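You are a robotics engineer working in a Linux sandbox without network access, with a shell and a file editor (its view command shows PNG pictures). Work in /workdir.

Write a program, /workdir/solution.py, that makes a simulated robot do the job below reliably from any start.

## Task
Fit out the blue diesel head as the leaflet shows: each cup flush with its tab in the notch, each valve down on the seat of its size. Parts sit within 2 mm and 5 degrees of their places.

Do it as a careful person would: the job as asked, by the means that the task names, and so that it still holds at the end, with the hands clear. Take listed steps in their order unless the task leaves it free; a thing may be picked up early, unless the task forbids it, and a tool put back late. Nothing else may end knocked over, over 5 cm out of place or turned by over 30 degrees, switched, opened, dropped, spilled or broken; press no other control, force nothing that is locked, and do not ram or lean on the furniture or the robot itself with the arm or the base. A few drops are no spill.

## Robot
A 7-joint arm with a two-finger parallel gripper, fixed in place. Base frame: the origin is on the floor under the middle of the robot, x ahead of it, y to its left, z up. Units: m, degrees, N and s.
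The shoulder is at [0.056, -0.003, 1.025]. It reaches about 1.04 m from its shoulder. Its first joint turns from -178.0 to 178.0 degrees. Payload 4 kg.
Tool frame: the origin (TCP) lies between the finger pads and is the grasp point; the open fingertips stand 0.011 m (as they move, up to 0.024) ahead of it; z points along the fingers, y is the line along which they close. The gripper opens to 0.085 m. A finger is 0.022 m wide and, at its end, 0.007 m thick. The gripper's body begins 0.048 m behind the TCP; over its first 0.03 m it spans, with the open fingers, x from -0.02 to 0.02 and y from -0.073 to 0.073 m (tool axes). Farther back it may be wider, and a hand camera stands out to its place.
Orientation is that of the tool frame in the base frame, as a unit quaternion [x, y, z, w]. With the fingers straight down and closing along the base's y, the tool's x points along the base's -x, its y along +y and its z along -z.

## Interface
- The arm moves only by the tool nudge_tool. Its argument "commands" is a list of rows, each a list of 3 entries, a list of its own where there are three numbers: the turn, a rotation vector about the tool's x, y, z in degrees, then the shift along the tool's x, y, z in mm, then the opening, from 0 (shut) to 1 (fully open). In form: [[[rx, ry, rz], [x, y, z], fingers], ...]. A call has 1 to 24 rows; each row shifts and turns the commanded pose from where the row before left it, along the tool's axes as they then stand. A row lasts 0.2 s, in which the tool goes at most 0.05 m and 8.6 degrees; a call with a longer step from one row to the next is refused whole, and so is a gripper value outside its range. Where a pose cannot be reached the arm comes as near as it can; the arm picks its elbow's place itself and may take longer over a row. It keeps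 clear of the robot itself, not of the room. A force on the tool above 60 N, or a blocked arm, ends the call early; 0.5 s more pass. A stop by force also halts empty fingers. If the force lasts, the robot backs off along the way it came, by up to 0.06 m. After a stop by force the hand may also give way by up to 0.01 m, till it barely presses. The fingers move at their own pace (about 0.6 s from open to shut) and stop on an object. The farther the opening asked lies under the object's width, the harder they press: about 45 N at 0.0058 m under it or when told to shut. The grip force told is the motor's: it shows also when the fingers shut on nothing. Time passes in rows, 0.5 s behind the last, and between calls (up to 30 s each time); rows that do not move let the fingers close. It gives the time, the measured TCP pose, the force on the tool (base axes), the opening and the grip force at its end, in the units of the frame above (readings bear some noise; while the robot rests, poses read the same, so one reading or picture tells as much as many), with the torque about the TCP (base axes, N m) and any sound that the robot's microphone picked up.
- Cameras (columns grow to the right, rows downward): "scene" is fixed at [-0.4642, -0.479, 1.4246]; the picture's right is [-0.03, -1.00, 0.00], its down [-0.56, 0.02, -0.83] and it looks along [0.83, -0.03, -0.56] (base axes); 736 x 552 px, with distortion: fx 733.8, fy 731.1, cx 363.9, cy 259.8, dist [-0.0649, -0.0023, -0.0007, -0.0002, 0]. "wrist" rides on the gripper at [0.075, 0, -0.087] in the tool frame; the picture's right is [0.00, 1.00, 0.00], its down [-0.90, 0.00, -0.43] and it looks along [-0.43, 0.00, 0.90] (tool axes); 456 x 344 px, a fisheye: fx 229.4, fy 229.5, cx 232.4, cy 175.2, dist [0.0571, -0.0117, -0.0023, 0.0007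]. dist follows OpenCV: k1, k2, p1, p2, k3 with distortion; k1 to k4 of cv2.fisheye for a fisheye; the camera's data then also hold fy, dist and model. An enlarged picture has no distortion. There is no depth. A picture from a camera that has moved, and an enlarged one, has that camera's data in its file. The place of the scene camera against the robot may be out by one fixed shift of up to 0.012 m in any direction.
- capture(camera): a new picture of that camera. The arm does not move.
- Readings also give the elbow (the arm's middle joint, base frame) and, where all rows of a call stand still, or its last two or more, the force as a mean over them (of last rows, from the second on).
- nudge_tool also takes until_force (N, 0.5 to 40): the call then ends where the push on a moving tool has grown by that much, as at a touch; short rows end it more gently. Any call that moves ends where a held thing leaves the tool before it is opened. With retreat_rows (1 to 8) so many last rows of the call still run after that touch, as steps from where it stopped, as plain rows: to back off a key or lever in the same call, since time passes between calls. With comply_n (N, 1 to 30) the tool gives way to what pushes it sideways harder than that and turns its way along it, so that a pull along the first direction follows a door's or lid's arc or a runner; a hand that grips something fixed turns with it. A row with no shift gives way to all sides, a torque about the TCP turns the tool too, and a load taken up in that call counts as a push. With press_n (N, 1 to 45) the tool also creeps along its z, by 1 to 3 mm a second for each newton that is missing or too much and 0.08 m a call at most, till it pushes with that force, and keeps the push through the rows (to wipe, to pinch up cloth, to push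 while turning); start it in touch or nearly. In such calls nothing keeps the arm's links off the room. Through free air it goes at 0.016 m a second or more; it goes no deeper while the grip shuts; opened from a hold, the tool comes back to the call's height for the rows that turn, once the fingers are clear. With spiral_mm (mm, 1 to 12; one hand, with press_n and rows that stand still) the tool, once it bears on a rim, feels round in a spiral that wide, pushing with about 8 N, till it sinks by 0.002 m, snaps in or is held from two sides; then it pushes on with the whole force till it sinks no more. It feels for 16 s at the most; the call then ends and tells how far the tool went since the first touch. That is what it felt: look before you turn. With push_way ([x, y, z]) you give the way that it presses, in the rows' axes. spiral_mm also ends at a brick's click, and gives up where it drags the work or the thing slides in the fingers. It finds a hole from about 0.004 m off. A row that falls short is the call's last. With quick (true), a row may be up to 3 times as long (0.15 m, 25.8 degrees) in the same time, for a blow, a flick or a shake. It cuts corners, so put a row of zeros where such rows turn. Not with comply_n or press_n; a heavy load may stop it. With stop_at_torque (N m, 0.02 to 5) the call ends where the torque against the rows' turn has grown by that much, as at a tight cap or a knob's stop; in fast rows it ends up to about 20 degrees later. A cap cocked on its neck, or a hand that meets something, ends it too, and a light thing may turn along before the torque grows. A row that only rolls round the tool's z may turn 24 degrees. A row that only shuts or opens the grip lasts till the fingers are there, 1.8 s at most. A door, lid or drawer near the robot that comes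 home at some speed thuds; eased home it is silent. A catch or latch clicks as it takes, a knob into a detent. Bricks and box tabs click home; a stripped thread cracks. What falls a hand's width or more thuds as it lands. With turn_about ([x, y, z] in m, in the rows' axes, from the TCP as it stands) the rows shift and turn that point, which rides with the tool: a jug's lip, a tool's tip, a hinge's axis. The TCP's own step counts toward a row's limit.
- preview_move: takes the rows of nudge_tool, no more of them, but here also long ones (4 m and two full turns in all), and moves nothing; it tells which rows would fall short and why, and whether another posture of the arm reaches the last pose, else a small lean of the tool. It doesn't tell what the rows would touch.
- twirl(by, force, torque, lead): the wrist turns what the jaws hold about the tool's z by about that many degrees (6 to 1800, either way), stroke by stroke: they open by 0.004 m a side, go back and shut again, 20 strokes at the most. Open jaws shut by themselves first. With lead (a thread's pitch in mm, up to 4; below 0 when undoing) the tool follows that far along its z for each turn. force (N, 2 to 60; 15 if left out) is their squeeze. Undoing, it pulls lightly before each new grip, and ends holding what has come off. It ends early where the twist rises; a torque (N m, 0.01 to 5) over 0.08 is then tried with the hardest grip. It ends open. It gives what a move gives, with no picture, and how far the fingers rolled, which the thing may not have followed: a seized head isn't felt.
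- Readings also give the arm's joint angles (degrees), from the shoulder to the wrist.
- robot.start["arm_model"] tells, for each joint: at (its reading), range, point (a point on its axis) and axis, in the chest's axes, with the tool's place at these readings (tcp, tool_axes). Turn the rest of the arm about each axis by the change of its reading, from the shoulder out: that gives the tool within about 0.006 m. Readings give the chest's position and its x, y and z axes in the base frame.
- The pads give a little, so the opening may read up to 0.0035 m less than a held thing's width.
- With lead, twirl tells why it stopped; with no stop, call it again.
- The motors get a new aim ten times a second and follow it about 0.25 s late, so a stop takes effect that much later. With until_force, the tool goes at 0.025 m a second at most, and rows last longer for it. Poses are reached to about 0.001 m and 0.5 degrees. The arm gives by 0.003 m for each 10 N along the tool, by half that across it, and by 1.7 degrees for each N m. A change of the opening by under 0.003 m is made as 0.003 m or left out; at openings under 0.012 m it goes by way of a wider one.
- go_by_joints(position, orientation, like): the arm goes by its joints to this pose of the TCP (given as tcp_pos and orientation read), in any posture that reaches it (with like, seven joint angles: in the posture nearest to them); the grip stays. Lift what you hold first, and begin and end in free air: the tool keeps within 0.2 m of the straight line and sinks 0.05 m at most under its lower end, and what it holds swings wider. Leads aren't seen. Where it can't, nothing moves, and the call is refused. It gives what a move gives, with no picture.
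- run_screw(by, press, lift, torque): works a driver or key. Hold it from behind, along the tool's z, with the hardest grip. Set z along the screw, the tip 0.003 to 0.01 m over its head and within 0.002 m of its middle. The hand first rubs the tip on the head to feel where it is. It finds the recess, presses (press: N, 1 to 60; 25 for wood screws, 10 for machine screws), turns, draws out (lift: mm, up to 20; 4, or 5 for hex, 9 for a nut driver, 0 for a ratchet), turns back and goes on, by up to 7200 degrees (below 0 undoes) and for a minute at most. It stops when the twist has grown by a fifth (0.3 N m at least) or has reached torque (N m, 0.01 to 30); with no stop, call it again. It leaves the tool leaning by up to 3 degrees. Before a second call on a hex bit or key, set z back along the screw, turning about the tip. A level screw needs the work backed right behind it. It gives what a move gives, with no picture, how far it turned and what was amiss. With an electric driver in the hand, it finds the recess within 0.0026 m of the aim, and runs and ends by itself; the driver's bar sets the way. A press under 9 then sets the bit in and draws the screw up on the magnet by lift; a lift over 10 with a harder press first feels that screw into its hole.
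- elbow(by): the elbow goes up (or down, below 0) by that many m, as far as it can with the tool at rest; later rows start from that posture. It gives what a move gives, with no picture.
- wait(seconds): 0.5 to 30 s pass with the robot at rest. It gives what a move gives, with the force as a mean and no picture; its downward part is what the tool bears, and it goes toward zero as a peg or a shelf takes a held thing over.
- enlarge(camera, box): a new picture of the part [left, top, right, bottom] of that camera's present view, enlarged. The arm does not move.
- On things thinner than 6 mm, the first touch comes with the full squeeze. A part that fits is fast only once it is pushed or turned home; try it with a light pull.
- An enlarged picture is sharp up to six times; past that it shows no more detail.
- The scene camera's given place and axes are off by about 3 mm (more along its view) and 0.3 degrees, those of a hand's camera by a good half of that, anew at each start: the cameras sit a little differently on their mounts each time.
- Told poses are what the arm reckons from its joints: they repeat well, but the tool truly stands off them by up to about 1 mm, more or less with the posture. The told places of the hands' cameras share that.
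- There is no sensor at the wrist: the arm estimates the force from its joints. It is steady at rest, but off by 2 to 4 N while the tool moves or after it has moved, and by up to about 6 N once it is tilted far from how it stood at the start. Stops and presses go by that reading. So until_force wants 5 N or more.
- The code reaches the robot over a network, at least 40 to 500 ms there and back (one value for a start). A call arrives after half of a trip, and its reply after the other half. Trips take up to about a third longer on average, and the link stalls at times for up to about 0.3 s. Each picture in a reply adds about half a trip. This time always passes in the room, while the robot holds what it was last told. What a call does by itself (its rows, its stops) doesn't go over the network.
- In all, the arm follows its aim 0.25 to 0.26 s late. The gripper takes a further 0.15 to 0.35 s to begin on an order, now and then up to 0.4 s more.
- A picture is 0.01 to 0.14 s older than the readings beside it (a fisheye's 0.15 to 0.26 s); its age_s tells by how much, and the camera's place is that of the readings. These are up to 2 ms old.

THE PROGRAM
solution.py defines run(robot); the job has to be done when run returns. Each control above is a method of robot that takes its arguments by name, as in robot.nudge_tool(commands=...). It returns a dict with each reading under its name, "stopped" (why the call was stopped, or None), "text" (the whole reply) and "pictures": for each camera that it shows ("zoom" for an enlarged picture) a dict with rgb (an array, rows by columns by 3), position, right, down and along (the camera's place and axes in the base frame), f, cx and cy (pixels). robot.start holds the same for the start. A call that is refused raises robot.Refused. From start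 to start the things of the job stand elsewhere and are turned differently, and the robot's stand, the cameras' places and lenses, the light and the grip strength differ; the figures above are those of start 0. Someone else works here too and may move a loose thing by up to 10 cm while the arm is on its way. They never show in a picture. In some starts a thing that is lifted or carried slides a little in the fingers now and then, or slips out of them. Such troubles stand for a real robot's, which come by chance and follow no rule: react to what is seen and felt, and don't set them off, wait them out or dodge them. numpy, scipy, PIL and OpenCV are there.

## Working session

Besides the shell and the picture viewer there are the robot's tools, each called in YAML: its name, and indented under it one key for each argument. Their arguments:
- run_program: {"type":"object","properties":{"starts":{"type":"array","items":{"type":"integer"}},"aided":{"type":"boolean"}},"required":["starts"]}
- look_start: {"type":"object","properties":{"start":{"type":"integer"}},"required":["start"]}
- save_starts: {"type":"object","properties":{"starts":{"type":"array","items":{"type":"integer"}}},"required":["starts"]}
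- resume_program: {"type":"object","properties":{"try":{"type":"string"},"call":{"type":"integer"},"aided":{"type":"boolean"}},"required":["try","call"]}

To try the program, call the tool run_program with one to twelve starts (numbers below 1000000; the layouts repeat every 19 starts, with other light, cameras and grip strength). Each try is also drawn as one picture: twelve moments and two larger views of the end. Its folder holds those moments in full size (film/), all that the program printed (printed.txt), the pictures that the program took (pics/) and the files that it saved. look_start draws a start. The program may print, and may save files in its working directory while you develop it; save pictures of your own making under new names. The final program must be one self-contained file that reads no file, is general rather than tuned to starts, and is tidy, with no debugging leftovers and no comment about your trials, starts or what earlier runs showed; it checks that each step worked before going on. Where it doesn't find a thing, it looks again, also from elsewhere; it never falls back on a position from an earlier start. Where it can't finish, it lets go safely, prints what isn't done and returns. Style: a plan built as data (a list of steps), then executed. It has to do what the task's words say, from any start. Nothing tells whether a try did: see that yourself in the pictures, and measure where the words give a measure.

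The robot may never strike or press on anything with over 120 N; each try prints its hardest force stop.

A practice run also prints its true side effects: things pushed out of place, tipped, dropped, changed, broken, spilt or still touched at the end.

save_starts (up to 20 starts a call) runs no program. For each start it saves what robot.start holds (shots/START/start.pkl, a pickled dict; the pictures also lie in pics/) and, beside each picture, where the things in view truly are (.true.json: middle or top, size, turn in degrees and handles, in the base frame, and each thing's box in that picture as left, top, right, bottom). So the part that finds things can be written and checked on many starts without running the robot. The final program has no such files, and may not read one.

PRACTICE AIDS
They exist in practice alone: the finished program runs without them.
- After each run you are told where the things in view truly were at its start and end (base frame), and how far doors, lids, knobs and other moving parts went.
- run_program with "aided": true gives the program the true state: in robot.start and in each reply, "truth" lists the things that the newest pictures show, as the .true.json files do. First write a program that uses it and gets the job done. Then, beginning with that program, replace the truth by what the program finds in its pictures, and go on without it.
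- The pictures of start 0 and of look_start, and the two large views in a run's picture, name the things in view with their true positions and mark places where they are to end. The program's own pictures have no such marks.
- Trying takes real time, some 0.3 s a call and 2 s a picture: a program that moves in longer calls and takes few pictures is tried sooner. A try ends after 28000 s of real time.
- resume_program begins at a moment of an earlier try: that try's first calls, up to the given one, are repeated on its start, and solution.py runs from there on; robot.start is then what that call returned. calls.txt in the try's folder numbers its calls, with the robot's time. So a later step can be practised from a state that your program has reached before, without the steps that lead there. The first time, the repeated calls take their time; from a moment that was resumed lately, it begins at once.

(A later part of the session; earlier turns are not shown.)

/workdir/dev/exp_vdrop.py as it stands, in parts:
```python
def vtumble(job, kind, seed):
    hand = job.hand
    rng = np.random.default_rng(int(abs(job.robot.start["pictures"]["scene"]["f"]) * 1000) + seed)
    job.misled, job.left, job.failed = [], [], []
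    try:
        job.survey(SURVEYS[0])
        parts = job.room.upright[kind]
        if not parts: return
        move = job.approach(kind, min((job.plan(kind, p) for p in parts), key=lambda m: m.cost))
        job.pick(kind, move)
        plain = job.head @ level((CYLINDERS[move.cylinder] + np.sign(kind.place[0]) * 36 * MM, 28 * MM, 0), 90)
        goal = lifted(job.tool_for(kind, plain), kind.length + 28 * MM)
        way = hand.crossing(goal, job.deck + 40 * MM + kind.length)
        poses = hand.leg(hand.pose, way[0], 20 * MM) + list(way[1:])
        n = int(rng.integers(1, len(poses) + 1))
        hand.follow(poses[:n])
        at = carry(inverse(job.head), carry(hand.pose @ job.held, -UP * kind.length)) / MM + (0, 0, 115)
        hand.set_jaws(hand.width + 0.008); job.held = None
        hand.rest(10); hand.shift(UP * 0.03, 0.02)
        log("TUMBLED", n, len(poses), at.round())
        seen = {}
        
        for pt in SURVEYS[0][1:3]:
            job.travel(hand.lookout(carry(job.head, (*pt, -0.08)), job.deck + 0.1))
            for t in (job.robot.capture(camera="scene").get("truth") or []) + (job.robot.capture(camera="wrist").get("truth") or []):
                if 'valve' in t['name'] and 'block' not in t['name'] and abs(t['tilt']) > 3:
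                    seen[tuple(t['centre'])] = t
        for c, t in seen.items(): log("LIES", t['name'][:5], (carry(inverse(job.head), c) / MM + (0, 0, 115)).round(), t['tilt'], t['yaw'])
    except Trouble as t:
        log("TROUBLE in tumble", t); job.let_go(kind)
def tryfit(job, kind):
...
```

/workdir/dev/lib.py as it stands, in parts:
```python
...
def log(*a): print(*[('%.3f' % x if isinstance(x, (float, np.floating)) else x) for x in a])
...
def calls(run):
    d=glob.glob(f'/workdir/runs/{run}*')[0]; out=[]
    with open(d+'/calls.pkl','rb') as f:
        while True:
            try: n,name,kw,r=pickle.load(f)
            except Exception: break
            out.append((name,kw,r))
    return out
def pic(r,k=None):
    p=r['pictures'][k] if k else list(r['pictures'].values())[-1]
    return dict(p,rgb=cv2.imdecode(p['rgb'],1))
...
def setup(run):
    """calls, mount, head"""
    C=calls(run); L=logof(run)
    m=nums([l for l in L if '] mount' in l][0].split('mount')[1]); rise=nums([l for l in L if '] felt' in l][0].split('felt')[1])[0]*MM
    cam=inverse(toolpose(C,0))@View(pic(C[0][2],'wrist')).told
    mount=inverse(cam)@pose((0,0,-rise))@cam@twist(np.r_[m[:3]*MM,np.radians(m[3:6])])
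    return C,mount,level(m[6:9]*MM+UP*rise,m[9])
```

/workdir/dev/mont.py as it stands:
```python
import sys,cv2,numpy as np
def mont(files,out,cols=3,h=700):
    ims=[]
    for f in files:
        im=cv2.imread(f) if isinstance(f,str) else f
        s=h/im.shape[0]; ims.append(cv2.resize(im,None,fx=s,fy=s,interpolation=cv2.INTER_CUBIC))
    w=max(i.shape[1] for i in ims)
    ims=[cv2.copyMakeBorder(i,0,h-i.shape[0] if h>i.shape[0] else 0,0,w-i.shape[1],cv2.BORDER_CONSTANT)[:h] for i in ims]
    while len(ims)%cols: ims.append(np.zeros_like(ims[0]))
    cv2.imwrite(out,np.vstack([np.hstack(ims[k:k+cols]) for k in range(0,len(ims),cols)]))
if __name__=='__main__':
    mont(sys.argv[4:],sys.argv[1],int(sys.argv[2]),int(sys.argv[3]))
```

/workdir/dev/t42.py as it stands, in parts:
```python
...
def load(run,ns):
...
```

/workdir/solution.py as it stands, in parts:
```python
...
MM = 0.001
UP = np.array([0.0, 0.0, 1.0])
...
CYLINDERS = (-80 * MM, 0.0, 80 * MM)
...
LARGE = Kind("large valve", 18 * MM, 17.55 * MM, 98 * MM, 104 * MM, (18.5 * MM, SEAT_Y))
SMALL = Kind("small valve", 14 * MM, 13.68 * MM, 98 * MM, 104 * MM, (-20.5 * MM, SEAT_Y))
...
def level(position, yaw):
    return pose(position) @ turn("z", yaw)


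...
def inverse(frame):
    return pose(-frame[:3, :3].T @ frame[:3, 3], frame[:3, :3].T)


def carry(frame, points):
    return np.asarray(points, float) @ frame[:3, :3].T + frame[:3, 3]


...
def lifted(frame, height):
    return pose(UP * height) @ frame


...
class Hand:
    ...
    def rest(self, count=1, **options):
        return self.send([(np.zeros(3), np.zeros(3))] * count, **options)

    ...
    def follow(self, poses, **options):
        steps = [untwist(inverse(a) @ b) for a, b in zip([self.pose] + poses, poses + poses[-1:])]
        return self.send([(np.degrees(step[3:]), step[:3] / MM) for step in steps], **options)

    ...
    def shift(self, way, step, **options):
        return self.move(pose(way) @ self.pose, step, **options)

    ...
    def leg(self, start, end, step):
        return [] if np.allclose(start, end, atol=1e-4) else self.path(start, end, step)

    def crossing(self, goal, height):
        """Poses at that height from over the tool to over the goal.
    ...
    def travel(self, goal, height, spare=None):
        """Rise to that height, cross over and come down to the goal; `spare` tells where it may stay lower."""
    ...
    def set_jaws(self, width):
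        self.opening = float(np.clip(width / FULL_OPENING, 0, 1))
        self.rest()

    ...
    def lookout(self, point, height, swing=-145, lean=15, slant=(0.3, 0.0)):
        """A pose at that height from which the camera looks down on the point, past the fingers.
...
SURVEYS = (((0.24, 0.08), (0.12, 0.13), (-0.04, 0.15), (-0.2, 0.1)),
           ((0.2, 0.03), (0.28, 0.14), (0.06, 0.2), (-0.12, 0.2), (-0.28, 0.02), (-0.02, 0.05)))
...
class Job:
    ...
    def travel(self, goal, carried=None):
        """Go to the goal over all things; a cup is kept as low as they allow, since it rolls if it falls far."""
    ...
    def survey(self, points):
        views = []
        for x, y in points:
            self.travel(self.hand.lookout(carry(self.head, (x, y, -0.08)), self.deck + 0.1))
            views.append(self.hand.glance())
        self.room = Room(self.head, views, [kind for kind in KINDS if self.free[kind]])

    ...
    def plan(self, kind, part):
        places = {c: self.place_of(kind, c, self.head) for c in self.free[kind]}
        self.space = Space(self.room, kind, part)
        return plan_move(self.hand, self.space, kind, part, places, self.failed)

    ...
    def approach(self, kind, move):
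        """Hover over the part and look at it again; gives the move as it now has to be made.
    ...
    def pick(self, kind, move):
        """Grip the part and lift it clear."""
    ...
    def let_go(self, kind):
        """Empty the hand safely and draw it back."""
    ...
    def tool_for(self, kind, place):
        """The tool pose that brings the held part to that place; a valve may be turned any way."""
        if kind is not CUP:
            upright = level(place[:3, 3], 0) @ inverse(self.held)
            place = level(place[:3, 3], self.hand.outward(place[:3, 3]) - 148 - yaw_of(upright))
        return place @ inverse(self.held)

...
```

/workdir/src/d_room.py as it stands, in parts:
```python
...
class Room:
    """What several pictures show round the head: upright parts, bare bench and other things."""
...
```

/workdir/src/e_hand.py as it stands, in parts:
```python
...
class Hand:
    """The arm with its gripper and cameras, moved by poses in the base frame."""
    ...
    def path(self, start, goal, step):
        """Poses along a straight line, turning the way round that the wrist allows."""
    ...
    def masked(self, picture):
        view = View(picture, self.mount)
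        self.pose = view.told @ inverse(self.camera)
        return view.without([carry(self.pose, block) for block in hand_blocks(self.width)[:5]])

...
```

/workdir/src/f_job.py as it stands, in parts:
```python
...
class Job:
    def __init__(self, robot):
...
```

View /workdir/runs/038_start147/film.png

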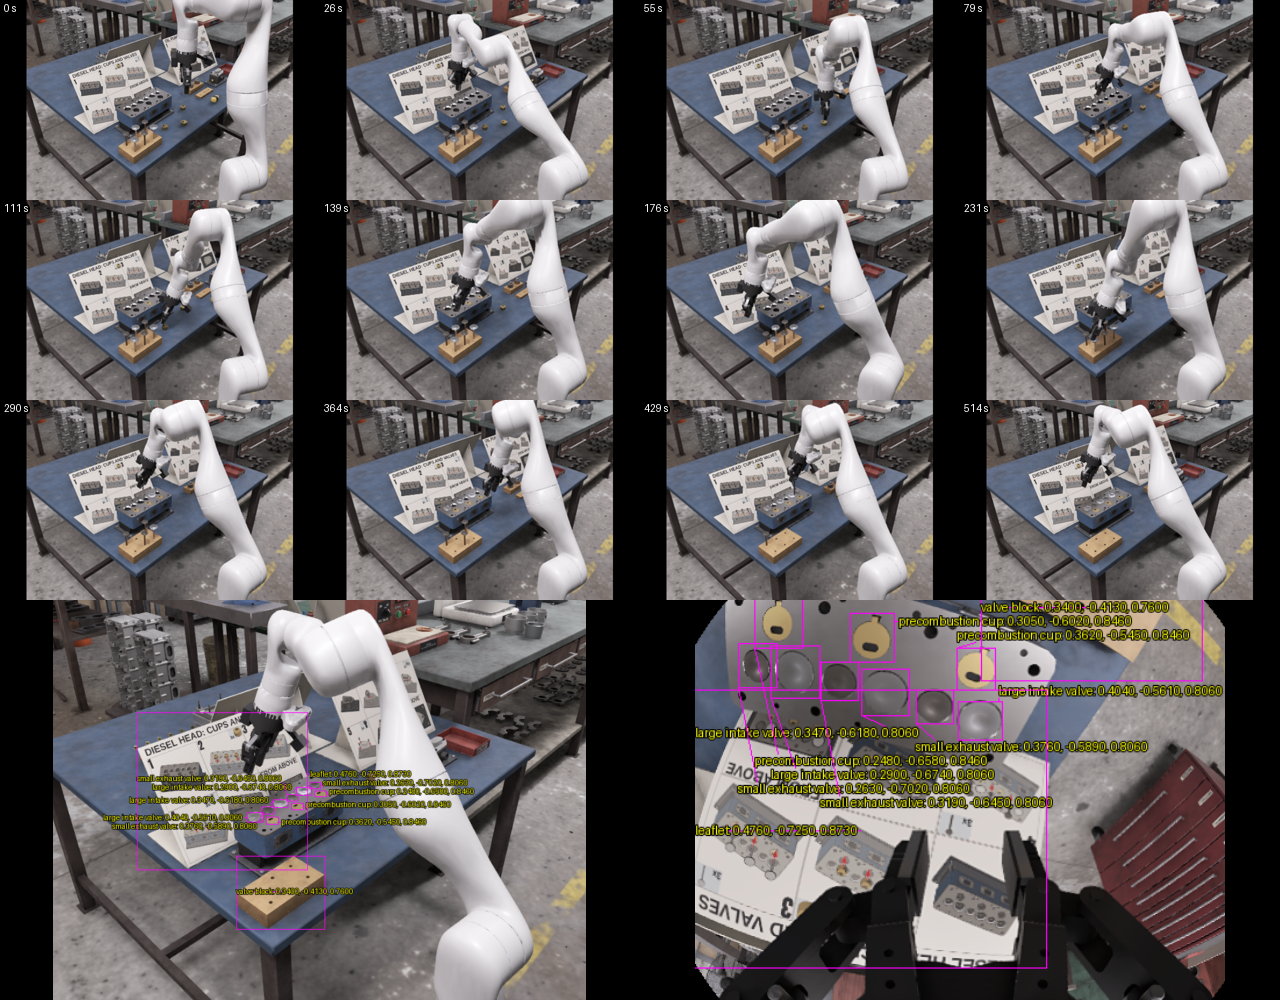

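```bash
cd /workdir && cat dev/pm.py dev/t42.py dev/t83.py; sed -n 1,60p dev/lib.py; ls runs/037_start3/pics | head -80 | tr '\n' ' '
```

```text
from lib import *
ims=[]
for a in sys.argv[3:]:
    run,ns=a.split(':'); C=calls(run)
    for n in ns.split(','):
        im=np.clip(255*(pic(C[int(n)][2])['rgb']/255.)**0.8,0,255).astype(np.uint8)[:,:,::-1].copy(); cv2.putText(im,run[-2:]+':'+n,(5,25),0,0.9,(0,255,0),2); ims.append(im)
mont(ims,'/workdir/pics/a.jpg',int(sys.argv[1]),int(sys.argv[2]))
from lib import *
def load(run,ns):
    C,mount,head=setup(run)
    class R: start=dict(C[0][2],pictures={k:pic(C[0][2],k) for k in ('scene','wrist')})
    hand=Hand(R); hand.mount=mount
    views=[]
    for n in ns:
        hand.width=[c[2]['width'] for c in C[:n] if 'width' in c[2]][-1]
        views.append(hand.masked(pic(C[n][2])))
    return C,hand,head,views
def mapimg(room,sp,pts=None,k=3):
    h=np.clip((sp.ceilings[0]-room.bench)*2000,0,255)
    im=np.dstack([room.bare*120,h,np.clip(sp.open*2500,0,255)]).astype(np.uint8)
    im=cv2.resize(im,None,fx=k,fy=k,interpolation=cv2.INTER_NEAREST)
    if pts is not None:
        r,c=room.cells(pts)
        for p,rr,cc in zip(pts,r,c):
            n=sum(p[2]<ce[rr,cc]+1*MM for ce in sp.ceilings)
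            cv2.circle(im,(int(cc*k+1),int(rr*k+1)),2 if n else 1,(0,0,255) if n else (255,255,255),-1)
    return im[::-1]
if __name__=='__main__':
    C,hand,head,views=load(sys.argv[1],map(int,sys.argv[2:]))
    room=Room(head,views)
    part=room.upright[CUP][-1]
    sp=Space(room,CUP,part)
    G=[g for g in GRIPS[CUP] if g.final]
    t=efforts(hand,sp,[part],G)[0]; p=efforts(hand,sp,[lifted(head@level((CYLINDERS[c],POCKET_Y,0),90),14*MM) for c in range(3)],G)
    for g,a,b in zip(G,t,p.T):
        T=part@g.tool
        if np.isfinite(a) or np.isfinite(b).any(): print('yaw %.0f lean %.0f swing %.0f'%(yaw_of(T),lean_of(T)*np.sign(g.tool[2,0]),hand.swing(T)),round(a,1),np.round(b,1))
    cv2.imwrite('/workdir/pics/a.jpg',mapimg(room,sp))
from t42 import *
from t82 import offline
import os
g=Room.__init__.__globals__; g['log']=lambda *a:None
def cases():
    out=[]
    for d in sorted(glob.glob('/workdir/runs/0[1-9][0-9]_*')):
        if not os.path.exists(d+'/log.txt'): continue
        run=os.path.basename(d); L=logof(run); last=None; k=0
        for l in L:
            if '] lying' in l: last=int(l[1:].split()[0])
            if '] examined' in l and 'valve' in l and last and k<2:
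                v=nums(l.split('valve')[1].split('TRUE')[0])
                if v[11]>0.45:
                    kind=LARGE if 'large' in l else SMALL
                    try:
                        C,hand,head,views=load(run,[last-6,last-4,last-2,last]); out.append((run,kind,v[5:8]*MM,v[3],head,views)); k+=1
                    except Exception as e: pass
                    last=None
    _,_,head=setup('035_start0')
    for ns in ([287,289,291,293],[296,298,300,302,304,306],[252,254,256,259]):
        try: out.append(('139',LARGE,np.array([0.265,-0.519,0.75]),None,head,offline('036_start139',ns)))
        except Exception as e: pass
    return out
if __name__=='__main__':
    for run,kind,mid,yaw,head,views in cases():
        room=Room(head,views,[]); got=[]; g['log']=lambda *a:got.append(a)
        F=room.spot_fallen_valves(kind); S=[s for s,_ in got[-1][1]]; S.sort(reverse=True)
        print(run[-11:],kind.name[0],' '.join('%.2f%s'%(s,'*%.0f/%.0f'%(np.linalg.norm(middle_of(kind,f)[:2]-mid[:2])*1000,wrap(bearing(f[:3,0])-yaw) if yaw else 0) if np.linalg.norm(middle_of(kind,f)[:2]-mid[:2])<0.03 else '') for s,f in zip(S,F[:6])))
import glob, pickle, json, sys, time
sys.path.insert(0,'/workdir/dev')
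from mont import mont
_src=''.join(open(f).read() for f in sorted(glob.glob('/workdir/src/[a-y]_*.py')))
exec(compile(_src,'src','exec'),globals())
def log(*a): print(*[('%.3f' % x if isinstance(x, (float, np.floating)) else x) for x in a])
def truth(*a): return ''
np.set_printoptions(precision=4,suppress=True,linewidth=160)
def draw(view,items,k=2):
    im=cv2.resize(np.clip(255*(view.rgb/255)**0.8,0,255).astype(np.uint8),None,fx=k,fy=k,interpolation=cv2.INTER_CUBIC)
    m=cv2.resize(view.free,None,fx=k,fy=k,interpolation=cv2.INTER_NEAREST)
    cs,_=cv2.findContours(1-m,cv2.RETR_LIST,cv2.CHAIN_APPROX_SIMPLE); cv2.drawContours(im,cs,-1,(0,255,255),1)
    for pts,col in items:
        for u,v in (view.project(pts)+0.5)*k-0.5:
            if abs(u)<1e4 and abs(v)<1e4: cv2.circle(im,(int(u*16),int(v*16)),16,col,-1,cv2.LINE_AA,4)
    return im[:,:,::-1].copy()
def desc(T): return '%s yaw %.2f tilt %.2f'%(np.round(T[:3,3]*1000,2),bearing(T[:3,0]),tilt_of(T))
def calls(run):
    d=glob.glob(f'/workdir/runs/{run}*')[0]; out=[]
    with open(d+'/calls.pkl','rb') as f:
        while True:
            try: n,name,kw,r=pickle.load(f)
            except Exception: break
            out.append((name,kw,r))
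    return out
def pic(r,k=None):
    p=r['pictures'][k] if k else list(r['pictures'].values())[-1]
    return dict(p,rgb=cv2.imdecode(p['rgb'],1))
def toolpose(C,n):
    while 'tcp_pos' not in C[n][2]: n-=1
    r=C[n][2]; return pose(r['tcp_pos'],Rotation.from_quat(r['orientation']).as_matrix())
import re
def campose(C,n):
    cam=inverse(toolpose(C,0))@View(pic(C[0][2],'wrist')).told
    p=list(C[n][2]['pictures'].values())[-1]
    u,_,vt=np.linalg.svd(np.array([p[k] for k in ('right','down','along')],float).T)
    return pose(p['position'],u@vt)@inverse(cam)
def logof(run): return open(glob.glob(f'/workdir/runs/{run}*')[0]+'/log.txt').read().split('\n')
def nums(s): return np.array([float(x) for x in re.findall(r'-?\d+\.\d*(?:e-?\d+)?|-?\d+',s)])
def setup(run):
    """calls, mount, head"""
    C=calls(run); L=logof(run)
    m=nums([l for l in L if '] mount' in l][0].split('mount')[1]); rise=nums([l for l in L if '] felt' in l][0].split('felt')[1])[0]*MM
    cam=inverse(toolpose(C,0))@View(pic(C[0][2],'wrist')).told
    mount=inverse(cam)@pose((0,0,-rise))@cam@twist(np.r_[m[:3]*MM,np.radians(m[3:6])])
    return C,mount,level(m[6:9]*MM+UP*rise,m[9])
000_scene.json 000_scene.png 000_wrist.json 000_wrist.png 003_wrist.json 003_wrist.png 005_zoom.json 005_zoom.png 008_zoom.json 008_zoom.png 010_zoom.json 010_zoom.png 013_zoom.json 013_zoom.png 015_zoom.json 015_zoom.png 023_wrist.json 023_wrist.png 026_wrist.json 026_wrist.png 028_wrist.json 028_wrist.png 031_wrist.json 031_wrist.png 034_zoom.json 034_zoom.png 039_zoom.json 039_zoom.png 048_scene.json 048_scene.png 049_wrist.json 049_wrist.png 051_scene.json 051_scene.png 052_wrist.json 052_wrist.png 054_wrist.json 054_wrist.png 057_wrist.json 057_wrist.png 059_wrist.json 059_wrist.png 062_wrist.json 062_wrist.png 065_wrist.json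 065_wrist.png 066_zoom.json 066_zoom.png 068_wrist.json 068_wrist.png 069_zoom.json 069_zoom.png 071_wrist.json 071_wrist.png 072_zoom.json 072_zoom.png 075_wrist.json 075_wrist.png 076_zoom.json 076_zoom.png 078_wrist.json 078_wrist.png 079_zoom.json 079_zoom.png 081_wrist.json 081_wrist.png 082_zoom.json 082_zoom.png 085_wrist.json 085_wrist.png 087_wrist.json 087_wrist.png 090_wrist.json 090_wrist.png 092_wrist.json 092_wrist.png 095_wrist.json 095_wrist.png 097_wrist.json 097_wrist.png 
```

```bash
cd /workdir/dev && python3 - <<'E'
from lib import *
for run,lo,hi in (('037_start3',205,224),('037_start6',200,220)):
    C=calls(run); print(run,[(n,C[n][0][:3],C[n][1].get('camera','')[:1]) for n in range(lo,hi) if C[n][0] in('capture','enlarge')])
E
```

```text
037_start3 [(205, 'cap', 's'), (206, 'cap', 'w'), (208, 'cap', 's'), (209, 'cap', 'w'), (211, 'cap', 'w'), (213, 'cap', 'w'), (215, 'cap', 'w'), (217, 'cap', 'w'), (219, 'cap', 'w'), (220, 'enl', 'w'), (222, 'cap', 'w'), (223, 'enl', 'w')]
037_start6 [(201, 'cap', 's'), (202, 'cap', 'w'), (204, 'cap', 's'), (205, 'cap', 'w'), (207, 'cap', 'w'), (209, 'cap', 'w'), (211, 'cap', 'w'), (213, 'cap', 'w'), (215, 'cap', 'w'), (216, 'enl', 'w'), (218, 'cap', 'w'), (219, 'enl', 'w')]
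```

```bash
cd /workdir/dev && python3 pm.py 4 456 037_start3:211,213,215,217 037_start6:207,209,211,213
```

```text
(no output)
```

View /workdir/pics/a.jpg

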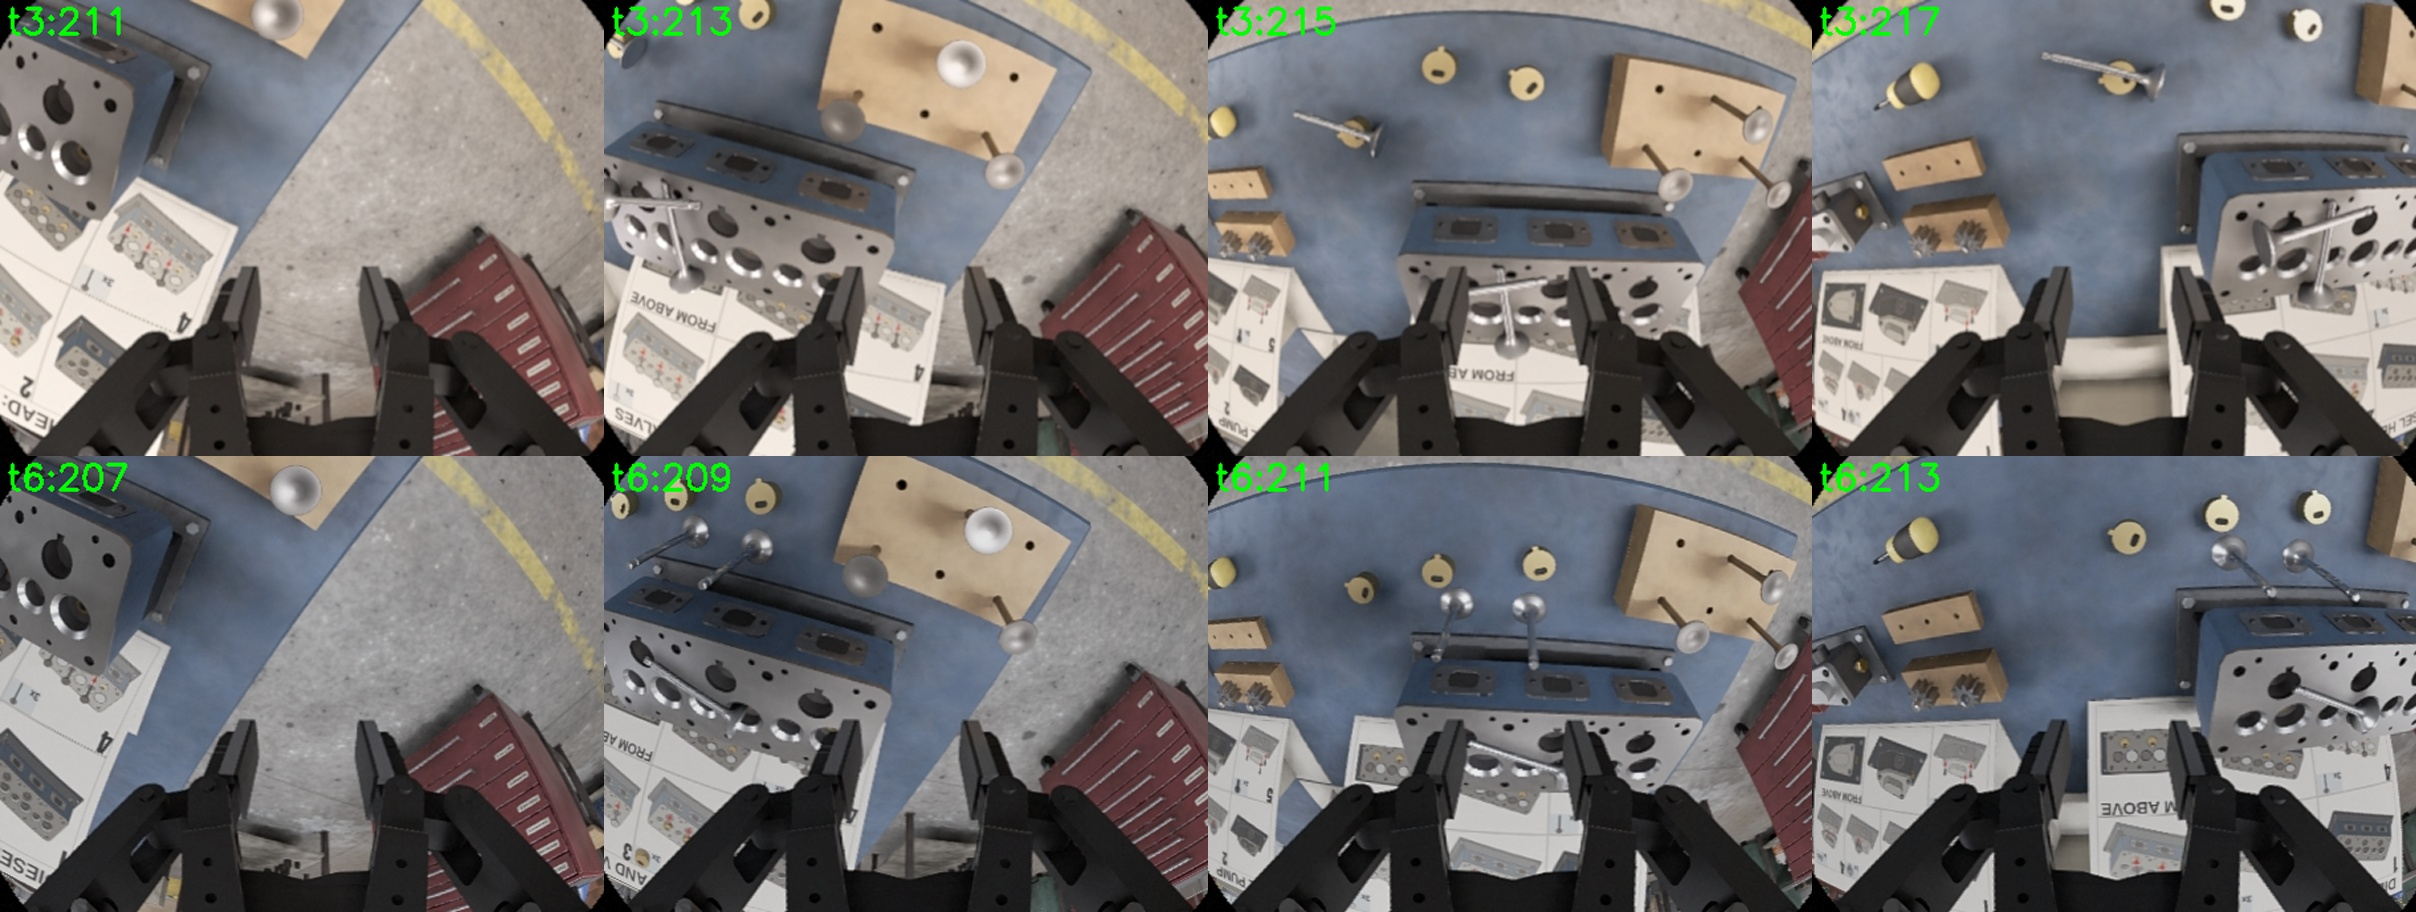

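```bash
cd /workdir && cat > dev/exp_vstat.py <<'E'

def vtumble(job, kind, seed):
    hand = job.hand
    rng = np.random.default_rng([int(abs(job.robot.start["pictures"]["scene"]["f"]) * 1000), seed])
    job.misled, job.left, job.failed = [], [], []
    try:
        job.survey(SURVEYS[0])
        parts = job.room.upright[kind]
        if not parts: return
        move = job.approach(kind, min((job.plan(kind, p) for p in parts), key=lambda m: m.cost))
        job.pick(kind, move)
        plain = job.head @ level((CYLINDERS[move.cylinder] + np.sign(kind.place[0]) * 36 * MM, 28 * MM, 0), 90)
        goal = lifted(job.tool_for(kind, plain), kind.length + 28 * MM)
        way = hand.crossing(goal, job.deck + 40 * MM + kind.length)
        poses = hand.leg(hand.pose, way[0], 20 * MM) + list(way[1:])
        n = int(rng.integers(1, len(poses) + 1))
        hand.follow(poses[:n])
        at = carry(inverse(job.head), carry(hand.pose @ job.held, -UP * kind.length)) / MM + (0, 0, 115)
        hand.set_jaws(hand.width + 0.008); job.held = None
        hand.rest(10); hand.shift(UP * 0.03, 0.02)
        log("TUMBLED", kind.name[:5], n, len(poses), at.round())
        seen = {}
        for pt in SURVEYS[0] + ((0.02, 0.0),):
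            job.travel(hand.lookout(carry(job.head, (*pt, -0.08)), job.deck + 0.1))
            for t in job.robot.capture(camera="wrist").get("truth") or []:
                if 'valve' in t['name'] and 'block' not in t['name'] and abs(t['tilt']) > 3:
                    seen[tuple(t['centre'])] = t
        old = getattr(job, 'lies', [])
        for c, t in seen.items():
            if all(np.linalg.norm(np.subtract(c, o)) > 0.006 for o in old):
                log("LIES", t['name'][:5], (carry(inverse(job.head), c) / MM + (0, 0, 115)).round(), t['tilt'], t['yaw'])
        job.lies = old + list(seen)
    except Trouble as t:
        log("TROUBLE in tumble", t); job.let_go(kind)
PLAN = PLAN[:6] + [("tumble", vtumble, (kind, n)) for n, kind in enumerate((LARGE,) * 3 + (SMALL,) * 3)]
E
cat src/[a-z]_*.py dev/exp_vstat.py > solution.py && python3 -m py_compile solution.py && echo ok
```

```text
ok
```

run_program:
  starts: [0,2,4,7,9,12,15,17]
  aided: true

```text
start 0: the program ran to its end; ended at 482 s after 300 calls; force stops 0; side effects: diesel exhaust on the floor; diesel exhaust on the floor; diesel intake was dropped, not set down; diesel exhaust was dropped, not set down; diesel exhaust was dropped, not set down; picture: runs/039_start0/film.png
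truly, at the start (base frame, m): large intake valve middle [0.329, -0.446, 0.795], turned -139.0 degrees; small exhaust valve middle [0.371, -0.41, 0.795], turned -139.0 degrees; precombustion cup middle [0.206, -0.569, 0.749], turned -86.0 degrees; large intake valve middle [0.335, -0.369, 0.795], turned -139.0 degrees; small exhaust valve middle [0.287, -0.482, 0.795], turned -139.0 degrees; precombustion cup middle [0.156, -0.616, 0.749], turned -154.0 degrees; large intake valve middle [0.252, -0.441, 0.795], turned -139.0 degrees; small exhaust valve middle [0.294, -0.405, 0.795], turned -139.0 degrees; precombustion cup middle [0.136, -0.787, 0.749], turned -68.0 degrees; valve block middle [0.311, -0.426, 0.76], turned -139.0 degrees
truly, at the end (base frame, m): large intake valve middle [0.313, -0.515, 0.751], turned -78.0 degrees; small exhaust valve middle [0.271, -0.548, 0.049], turned -80.0 degrees; precombustion cup middle [0.248, -0.658, 0.846], turned -134.0 degrees; large intake valve middle [0.191, -0.615, 0.789], turned 0.0 degrees; small exhaust valve middle [0.248, -0.57, 0.753], turned 153.0 degrees; precombustion cup middle [0.362, -0.545, 0.846], turned -137.0 degrees; large intake valve middle [0.223, -0.555, 0.75], turned 55.0 degrees; precombustion cup middle [0.305, -0.602, 0.846], turned -134.0 degrees; leaflet middle [0.46, -0.75, 0.873], turned -137.0 degrees; valve block middle [0.311, -0.426, 0.76], turned -139.0 degrees
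All cups and valves are fitted.

start 2: the program ran to its end; ended at 525 s after 293 calls; force stops 0; side effects: diesel intake on the floor; diesel exhaust was dropped, not set down; diesel exhaust was dropped, not set down; diesel exhaust was dropped, not set down; picture: runs/039_start2/film.png
truly, at the start (base frame, m): large intake valve middle [0.36, -0.432, 0.795], turned -137.0 degrees; small exhaust valve middle [0.4, -0.395, 0.795], turned -137.0 degrees; precombustion cup middle [0.243, -0.532, 0.749], turned -79.0 degrees; large intake valve middle [0.363, -0.355, 0.795], turned -137.0 degrees; small exhaust valve middle [0.32, -0.47, 0.795], turned -137.0 degrees; precombustion cup middle [0.201, -0.573, 0.749], turned -130.0 degrees; large intake valve middle [0.283, -0.431, 0.795], turned -137.0 degrees; small exhaust valve middle [0.323, -0.393, 0.795], turned -137.0 degrees; precombustion cup middle [0.16, -0.739, 0.749], turned -80.0 degrees
truly, at the end (base frame, m): large intake valve middle [0.35, -0.493, 0.826], turned -126.0 degrees; small exhaust valve middle [0.247, -0.505, 0.749], turned -79.0 degrees; precombustion cup middle [0.361, -0.545, 0.846], turned -133.0 degrees; small exhaust valve middle [0.268, -0.465, 0.749], turned 48.0 degrees; precombustion cup middle [0.248, -0.659, 0.846], turned -135.0 degrees; large intake valve middle [0.224, -0.61, 0.751], turned -66.0 degrees; small exhaust valve middle [0.279, -0.529, 0.749], turned -83.0 degrees; precombustion cup middle [0.305, -0.602, 0.846], turned -135.0 degrees; leaflet middle [0.472, -0.734, 0.873], turned -136.0 degrees; valve block middle [0.342, -0.413, 0.76], turned -137.0 degrees
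All cups and valves are fitted.

start 4: the program ran to its end; ended at 382 s after 260 calls; force stops 0; side effects: diesel exhaust was dropped, not set down; diesel exhaust was dropped, not set down; diesel intake was dropped, not set down; picture: runs/039_start4/film.png
truly, at the start (base frame, m): large intake valve middle [0.312, -0.492, 0.795], turned -138.0 degrees; small exhaust valve middle [0.353, -0.455, 0.795], turned -138.0 degrees; precombustion cup middle [0.195, -0.575, 0.749], turned -79.0 degrees; large intake valve middle [0.317, -0.415, 0.795], turned -138.0 degrees; small exhaust valve middle [0.271, -0.529, 0.795], turned -138.0 degrees; precombustion cup middle [0.158, -0.634, 0.749], turned -149.0 degrees; large intake valve middle [0.235, -0.489, 0.795], turned -138.0 degrees; small exhaust valve middle [0.276, -0.452, 0.795], turned -138.0 degrees; precombustion cup middle [0.11, -0.603, 0.749], turned -74.0 degrees; valve block middle [0.294, -0.472, 0.76], turned -138.0 degrees
truly, at the end (base frame, m): large intake valve middle [0.312, -0.492, 0.795], turned -138.0 degrees; small exhaust valve middle [0.353, -0.455, 0.795], turned -138.0 degrees; precombustion cup middle [0.248, -0.658, 0.846], turned -134.0 degrees; large intake valve middle [0.317, -0.415, 0.795], turned -135.0 degrees; small exhaust valve middle [0.169, -0.679, 0.749], turned -52.0 degrees; precombustion cup middle [0.305, -0.602, 0.846], turned -135.0 degrees; large intake valve middle [0.235, -0.49, 0.795], turned -137.0 degrees; small exhaust valve middle [0.297, -0.5, 0.789], turned 77.0 degrees; precombustion cup middle [0.362, -0.545, 0.846], turned -138.0 degrees; leaflet middle [0.43, -0.772, 0.873], turned -137.0 degrees; valve block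 middle [0.294, -0.472, 0.76], turned -138.0 degrees
All cups and valves are fitted.

start 7: the program ran to its end; ended at 431 s after 279 calls; force stops 0; side effects: diesel intake on the floor; picture: runs/039_start7/film.png
truly, at the start (base frame, m): large intake valve middle [0.331, -0.45, 0.795], turned -130.0 degrees; small exhaust valve middle [0.367, -0.408, 0.795], turned -130.0 degrees; precombustion cup middle [0.175, -0.501, 0.749], turned -101.0 degrees; large intake valve middle [0.325, -0.373, 0.795], turned -130.0 degrees; small exhaust valve middle [0.296, -0.492, 0.795], turned -130.0 degrees; precombustion cup middle [0.13, -0.728, 0.749], turned -180.0 degrees; large intake valve middle [0.255, -0.457, 0.795], turned -130.0 degrees; small exhaust valve middle [0.29, -0.415, 0.795], turned -130.0 degrees; precombustion cup middle [0.151, -0.639, 0.749], turned -108.0 degrees; valve block middle [0.311, -0.433, 0.76], turned -130.0 degrees
truly, at the end (base frame, m): large intake valve middle [0.331, -0.45, 0.795], turned -130.0 degrees; small exhaust valve middle [0.246, -0.545, 0.749], turned -136.0 degrees; precombustion cup middle [0.305, -0.602, 0.846], turned -132.0 degrees; large intake valve middle [0.327, -0.435, 0.791], turned -30.0 degrees; small exhaust valve middle [0.296, -0.493, 0.795], turned -130.0 degrees; precombustion cup middle [0.362, -0.545, 0.846], turned -137.0 degrees; small exhaust valve middle [0.276, -0.469, 0.829], turned -118.0 degrees; precombustion cup middle [0.248, -0.658, 0.846], turned -134.0 degrees; leaflet middle [0.465, -0.744, 0.873], turned -133.0 degrees; valve block middle [0.311, -0.433, 0.76], turned -130.0 degrees
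All cups and valves are fitted.

start 9: the program ran to its end; ended at 458 s after 280 calls; force stops 0; side effects: diesel exhaust on the floor; diesel intake on the floor; diesel exhaust on the floor; diesel intake was dropped, not set down; diesel exhaust was dropped, not set down; diesel exhaust was dropped, not set down; picture: runs/039_start9/film.png
truly, at the start (base frame, m): large intake valve middle [0.318, -0.448, 0.795], turned -134.0 degrees; small exhaust valve middle [0.356, -0.409, 0.795], turned -134.0 degrees; precombustion cup middle [0.184, -0.517, 0.749], turned -77.0 degrees; large intake valve middle [0.318, -0.371, 0.795], turned -134.0 degrees; small exhaust valve middle [0.28, -0.488, 0.795], turned -134.0 degrees; precombustion cup middle [0.224, -0.557, 0.749], turned -136.0 degrees; large intake valve middle [0.241, -0.45, 0.795], turned -134.0 degrees; small exhaust valve middle [0.279, -0.411, 0.795], turned -134.0 degrees; precombustion cup middle [0.106, -0.696, 0.749], turned -93.0 degrees; valve block middle [0.299, -0.429, 0.76], turned -134.0 degrees
truly, at the end (base frame, m): large intake valve middle [0.283, -0.625, 0.859], turned -173.0 degrees; small exhaust valve middle [-0.04, -0.174, 0.054], turned -135.0 degrees; precombustion cup middle [0.361, -0.545, 0.846], turned -136.0 degrees; small exhaust valve middle [0.188, -0.614, 0.748], turned 102.0 degrees; precombustion cup middle [0.248, -0.658, 0.846], turned -137.0 degrees; large intake valve middle [0.228, -0.515, 0.769], turned 22.0 degrees; precombustion cup middle [0.304, -0.602, 0.846], turned -133.0 degrees; leaflet middle [0.476, -0.73, 0.873], turned -138.0 degrees; valve block middle [0.299, -0.429, 0.76], turned -134.0 degrees
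All cups and valves are fitted.

start 12: the program ran to its end; ended at 461 s after 292 calls; force stops 0; side effects: none; picture: runs/039_start12/film.png
truly, at the start (base frame, m): large intake valve middle [0.32, -0.445, 0.795], turned -141.0 degrees; small exhaust valve middle [0.363, -0.41, 0.795], turned -141.0 degrees; precombustion cup middle [0.148, -0.719, 0.749], turned -120.0 degrees; large intake valve middle [0.329, -0.368, 0.795], turned -141.0 degrees; small exhaust valve middle [0.277, -0.479, 0.795], turned -141.0 degrees; precombustion cup middle [0.247, -0.551, 0.749], turned -166.0 degrees; large intake valve middle [0.243, -0.437, 0.795], turned -141.0 degrees; small exhaust valve middle [0.286, -0.403, 0.795], turned -141.0 degrees; precombustion cup middle [0.151, -0.605, 0.749], turned -107.0 degrees
truly, at the end (base frame, m): large intake valve middle [0.314, -0.453, 0.789], turned 96.0 degrees; small exhaust valve middle [0.362, -0.41, 0.795], turned -142.0 degrees; precombustion cup middle [0.248, -0.659, 0.846], turned -136.0 degrees; large intake valve middle [0.294, -0.627, 0.859], turned 173.0 degrees; small exhaust valve middle [0.275, -0.477, 0.795], turned -147.0 degrees; precombustion cup middle [0.362, -0.545, 0.846], turned -137.0 degrees; large intake valve middle [0.29, -0.52, 0.751], turned 115.0 degrees; small exhaust valve middle [0.285, -0.401, 0.795], turned -131.0 degrees; precombustion cup middle [0.305, -0.602, 0.846], turned -136.0 degrees; leaflet middle [0.449, -0.754, 0.873], turned -133.0 degrees; valve block middle [0.302, -0.422, 0.76], turned -142.0 degrees
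All cups and valves are fitted.

start 15: the program ran to its end; ended at 429 s after 260 calls; force stops 0; side effects: diesel exhaust on the floor; diesel exhaust was dropped, not set down; diesel exhaust was dropped, not set down; diesel exhaust was dropped, not set down; picture: runs/039_start15/film.png
truly, at the start (base frame, m): large intake valve middle [0.355, -0.451, 0.795], turned -136.0 degrees; small exhaust valve middle [0.395, -0.413, 0.795], turned -136.0 degrees; precombustion cup middle [0.253, -0.516, 0.749], turned -124.0 degrees; large intake valve middle [0.357, -0.374, 0.795], turned -136.0 degrees; small exhaust valve middle [0.315, -0.489, 0.795], turned -136.0 degrees; precombustion cup middle [0.152, -0.631, 0.749], turned -126.0 degrees; large intake valve middle [0.278, -0.45, 0.795], turned -136.0 degrees; small exhaust valve middle [0.318, -0.412, 0.795], turned -136.0 degrees; precombustion cup middle [0.177, -0.562, 0.749], turned -87.0 degrees
truly, at the end (base frame, m): large intake valve middle [0.354, -0.45, 0.795], turned -137.0 degrees; small exhaust valve middle [0.312, -0.53, 0.749], turned -174.0 degrees; precombustion cup middle [0.248, -0.658, 0.846], turned -136.0 degrees; large intake valve middle [0.341, -0.44, 0.791], turned 177.0 degrees; small exhaust valve middle [0.255, -0.563, 0.754], turned -177.0 degrees; precombustion cup middle [0.362, -0.545, 0.846], turned -136.0 degrees; large intake valve middle [0.054, -0.589, 0.747], turned 112.0 degrees; small exhaust valve middle [0.196, -0.471, 0.049], turned -163.0 degrees; precombustion cup middle [0.305, -0.602, 0.846], turned -137.0 degrees; leaflet middle [0.464, -0.736, 0.873], turned -135.0 degrees; valve block middle [0.335, -0.43, 0.76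], turned -137.0 degrees
All cups and valves are fitted.

start 17: the program ran to its end; ended at 669 s after 316 calls; force stops 0; side effects: diesel intake on the floor; diesel exhaust on the floor; diesel intake was dropped, not set down; diesel intake was dropped, not set down; diesel exhaust was dropped, not set down; picture: runs/039_start17/film.png
truly, at the start (base frame, m): large intake valve middle [0.347, -0.45, 0.795], turned -144.0 degrees; small exhaust valve middle [0.391, -0.418, 0.795], turned -144.0 degrees; precombustion cup middle [0.199, -0.564, 0.749], turned -100.0 degrees; large intake valve middle [0.359, -0.374, 0.795], turned -144.0 degrees; small exhaust valve middle [0.303, -0.483, 0.795], turned -144.0 degrees; precombustion cup middle [0.189, -0.762, 0.749], turned -136.0 degrees; large intake valve middle [0.271, -0.44, 0.795], turned -144.0 degrees; small exhaust valve middle [0.315, -0.407, 0.795], turned -144.0 degrees; precombustion cup middle [0.077, -0.717, 0.749], turned -107.0 degrees; valve block middle [0.331, -0.429, 0.76], turned -144.0 degrees
truly, at the end (base frame, m): large intake valve middle [0.164, -0.526, 0.751], turned 152.0 degrees; small exhaust valve middle [0.294, -0.571, 0.904], turned -162.0 degrees; precombustion cup middle [0.248, -0.658, 0.846], turned -133.0 degrees; large intake valve middle [0.08, -0.647, 0.751], turned -124.0 degrees; small exhaust valve middle [0.247, -0.543, 0.749], turned 114.0 degrees; precombustion cup middle [0.361, -0.545, 0.846], turned -135.0 degrees; precombustion cup middle [0.305, -0.602, 0.846], turned -137.0 degrees; leaflet middle [0.452, -0.758, 0.873], turned -134.0 degrees; valve block middle [0.331, -0.429, 0.76], turned -143.0 degrees
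All cups and valves are fitted.
```

```bash
cd /workdir && cp bak/final_v3.py solution.py; for d in runs/039_start*; do echo == $d; grep -E "TUMBLED|LIES|TROUBLE" $d/log.txt | sed -E 's/ +/ /g; s/\. / /g; s/\.\]/]/; s/\.000//; s/ [0-9]+s\]/]/' | tr '\n' ' ' | sed 's/\[[0-9]*\] TUMBLED/\n/g; s/LIES//g'; echo; done
```

```text
== runs/039_start0

 large 14 15 [-22 43 149] [151]  large [-90 98 49] 180 0 
 large 6 12 [101 106 150] [181]  large [67 83 11] 81 -81 
 large 23 28 [-16 60 150] [211]  large [-16 119 11] 81 64 
 small 7 16 [ 85 147 149] [241]  small [ 4 363 -732] 84 -41 
 small 6 13 [ 48 112 149] [270]  small [-18 90 13] 89 153 [270]  large [-25 118 10] 82 55 
 small 12 17 [ 7 65 150] [299]  small [ 13 87 -691] 180 -80 
== runs/039_start12

 large 13 15 [ 1 57 150] 
 large 10 12 [ 4 57 150] [173]  large [111 124 49] 80 96 [173]  large [-26 16 119] 89 173 
 large 15 22 [ 5 95 151] [202]  large [47 95 11] 81 115 
 small 4 16 [129 183 130] 
 small 4 16 [129 183 130] 
 small 1 16 [128 182 71] 
== runs/039_start15

 large 9 15 [101 102 149] [129]  large [129 106 78] 40 -146 
 large 13 13 [-43 27 149] [158]  large [-169 214 6] 78 112 [170] TROUBLE in tumble the fingers met something beside it 
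 small 12 16 [-21 72 150] [201]  small [ 15 198 -692] 180 -163 
 small 9 17 [ 92 74 151] [230]  small [56 78 8] 84 -63 [230]  large [138 117 50] 81 177 
 small 12 13 [-91 37 150] [259]  small [-9 90 13] 90 -177 
== runs/039_start17

 large 14 15 [-20 40 150] [169]  large [-189 153 10] 81 -124 
 large 6 12 [110 93 149] [199]  large [-45 133 10] 81 -48 
 large 10 12 [ -6 67 150] [228]  large [-44 179 10] 81 152 [228]  large [-161 423 -730] 81 101 
 small 7 16 [ 97 134 149] [257]  small [ 112 330 -731] 84 -70 
 small 6 13 [ 57 102 150] [286]  small [ 2 109 8] 84 114 
 small 12 17 [ 11 57 150] 
== runs/039_start2

 large 15 16 [-20 39 151] [145]  large [-188 418 -730] 81 35 
 large 7 13 [108 87 151] [174]  large [109 71 86] 17 -126 
 large 11 13 [ -6 61 149] [205]  large [ -3 125 11] 81 -138 
 small 6 14 [ 79 101 149] [234]  small [ 70 147 9] 84 50 [234]  large [-63 77 11] 81 -66 
 small 7 16 [109 138 151] [263]  small [ 40 101 9] 84 41 
 small 12 18 [ 35 64 151] [292]  small [ 28 135 9] 84 -79 [292]  small [33 96 9] 84 -83 
== runs/039_start4

 large 3 13 [141 152 111] 
 large 3 13 [141 151 111] 
 large 1 13 [142 151 71] [199] TROUBLE in tumble it is not where it was seen 
 small 7 11 [-20 77 150] [230]  small [-151 68 9] 84 -52 
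 small 9 18 [ 23 116 149] [259]  small [ 66 104 49] 84 77 
== runs/039_start7

 large 11 12 [-29 47 150] [163]  large [ -61 672 -730] 82 70 
 large 8 15 [110 131 149] [218] TROUBLE in tumble it is not between the fingers 
 small 7 15 [ 74 141 151] [249]  large [133 130 51] 81 -30 
 small 12 17 [ 7 66 150] [278]  small [ -2 109 9] 84 -136 
== runs/039_start9

 large 22 24 [-20 43 151] [126]  large [ -57 453 -728] 81 87 
 large 22 43 [-12 91 156] [160]  large [ 8 138 30] 57 31 
 large 10 12 [ 2 56 150] 
 small 6 15 [ 95 165 150] [219]  small [ 84 101 -730] 84 -134 
 small 6 13 [ 42 113 150] 
 small 11 16 [ 15 72 150] [279]  large [-31 24 120] 89 -173 [279]  small [ 59 572 -685] 84 -135 [279]  small [-91 99 9] 84 102 
```

```bash
cd /workdir && ls pics | head -40; ls -t runs | tail -8
```

```text
a.jpg
b.jpg
m0.jpg
m1.jpg
m2.jpg
008_start0
007_start1
007_start0
006_start0
005_start0
004_start0
003_start0
002_start0
```

```bash
cd /workdir/dev && python3 - <<'E'
from lib import *
for d in sorted(glob.glob('/workdir/runs/00[1-3]*')):
    print(d, sorted(f for f in __import__('os').listdir(d+'/pics') if f.endswith('png'))[:14])
E
```

```text
/workdir/runs/002_start0 ['000_scene.png', '000_wrist.png', '001_zoom.png', '002_zoom.png', '003_wrist.png', '005_wrist.png', '006_zoom.png', '008_wrist.png', '009_zoom.png', '012_wrist.png', '013_zoom.png']
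/workdir/runs/003_start0 ['000_scene.png', '000_wrist.png', '007_zoom.png', '010_zoom.png', '025_wrist.png', '026_zoom.png', '028_zoom.png', '032_zoom.png', '034_zoom.png', '036_zoom.png', '040_zoom.png', '041_wrist.png', '043_zoom.png']
```

```bash
cd /workdir && python3 -c "
import cv2,numpy as np
ims=[cv2.imread('runs/002_start0/pics/'+f) for f in ('001_zoom.png','006_zoom.png')]
ims=[cv2.resize(i,(int(i.shape[1]*560/i.shape[0]),560)) for i in ims]
cv2.imwrite('pics/a.jpg',np.hstack(ims))"
```

```text
(no output)
```

View /workdir/pics/a.jpg

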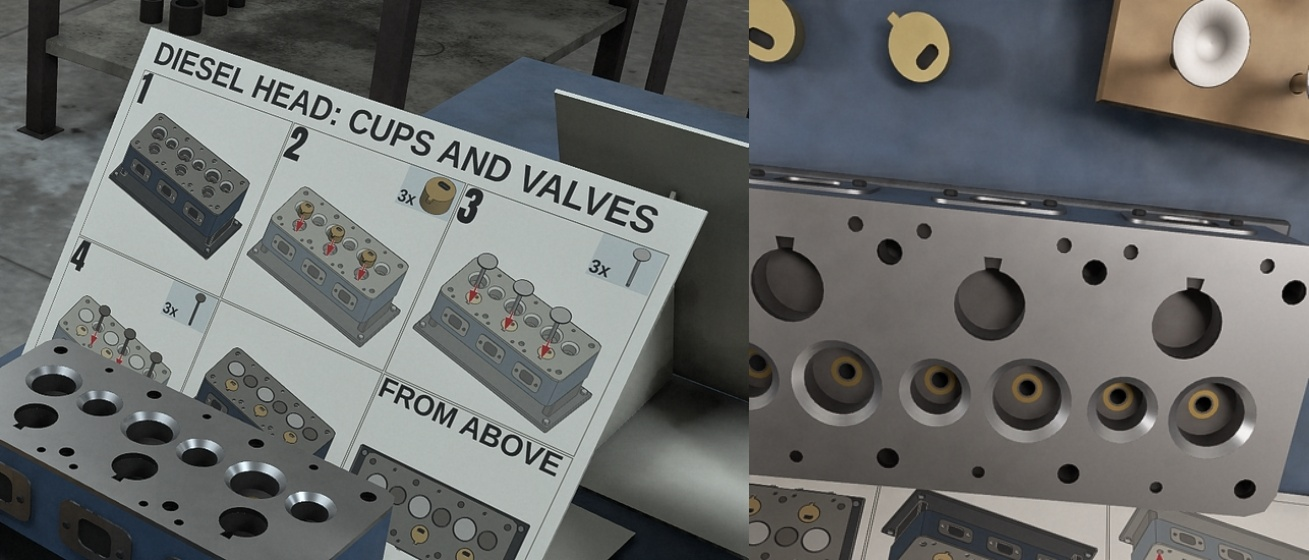

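```bash
cd /workdir/dev && cat > t90.py <<'E'
from t42 import *
import os
g=Room.__init__.__globals__; g['log']=lambda *a:None
def axis_of(t): return t
def cases(prefix='039'):
    out=[]
    for d in sorted(glob.glob('/workdir/runs/%s_*'%prefix)):
        run=os.path.basename(d)+'/'; run=os.path.basename(d); L=open(d+'/log.txt').read().split('\n')
        C=[]
        with open(d+'/calls.pkl','rb') as f:
            while True:
                try: C.append(pickle.load(f)[1:])
                except Exception: break
        _,mount,head=setup(run)
        class R: start=dict(C[0][2],pictures={k:pic(C[0][2],k) for k in ('scene','wrist')})
        for l in L:
            if 'TUMBLED' not in l: continue
            n=int(l[1:].split()[0]); ns=[i for i in range(n+1,min(n+16,len(C))) if C[i][0]=='capture' and C[i][1]['camera']=='wrist'][:5]
            hand=Hand(R); hand.mount=mount; views=[]; T={}
            for i in ns:
                hand.width=[c[2]['width'] for c in C[:i] if 'width' in c[2]][-1]
                views.append(hand.masked(pic(C[i][2])))
                for t in C[i][2].get('truth') or []:
                    if 'valve' in t['name'] and 'block' not in t['name'] and abs(t['tilt'])>3 and t['centre'][2]>0.7: T[t['name'][0]+str(np.round(t['centre'],2))]=t
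            if T: out.append((run+':%d'%n,LARGE if 'large' in l else SMALL,head,hand,views,list(T.values())))
    return out
if __name__=='__main__':
    cs=cases(); print(len(cs)); print(cs[0][5])
    ims=[]
    for name,kind,head,hand,views,T in cs:
        if any(t['centre'][2]>0.765 for t in T) and len(ims)<24:
            for v in (views[1],views[4]):
                im=np.clip(255*(v.rgb/255)**0.8,0,255).astype(np.uint8)[:,:,::-1].copy(); cv2.putText(im,name[9:],(5,25),0,0.8,(0,255,0),2); ims.append(im)
    mont(ims,'/workdir/pics/a.jpg',6,260)
E
python3 t90.py
```

```text
36
[{'name': 'large intake valve', 'centre': [0.191, -0.615, 0.789], 'size': [0.036, 0.036, 0.098], 'yaw': 0.0, 'tilt': 180, 'foot_top_z': [0.74, 0.838]}]
```

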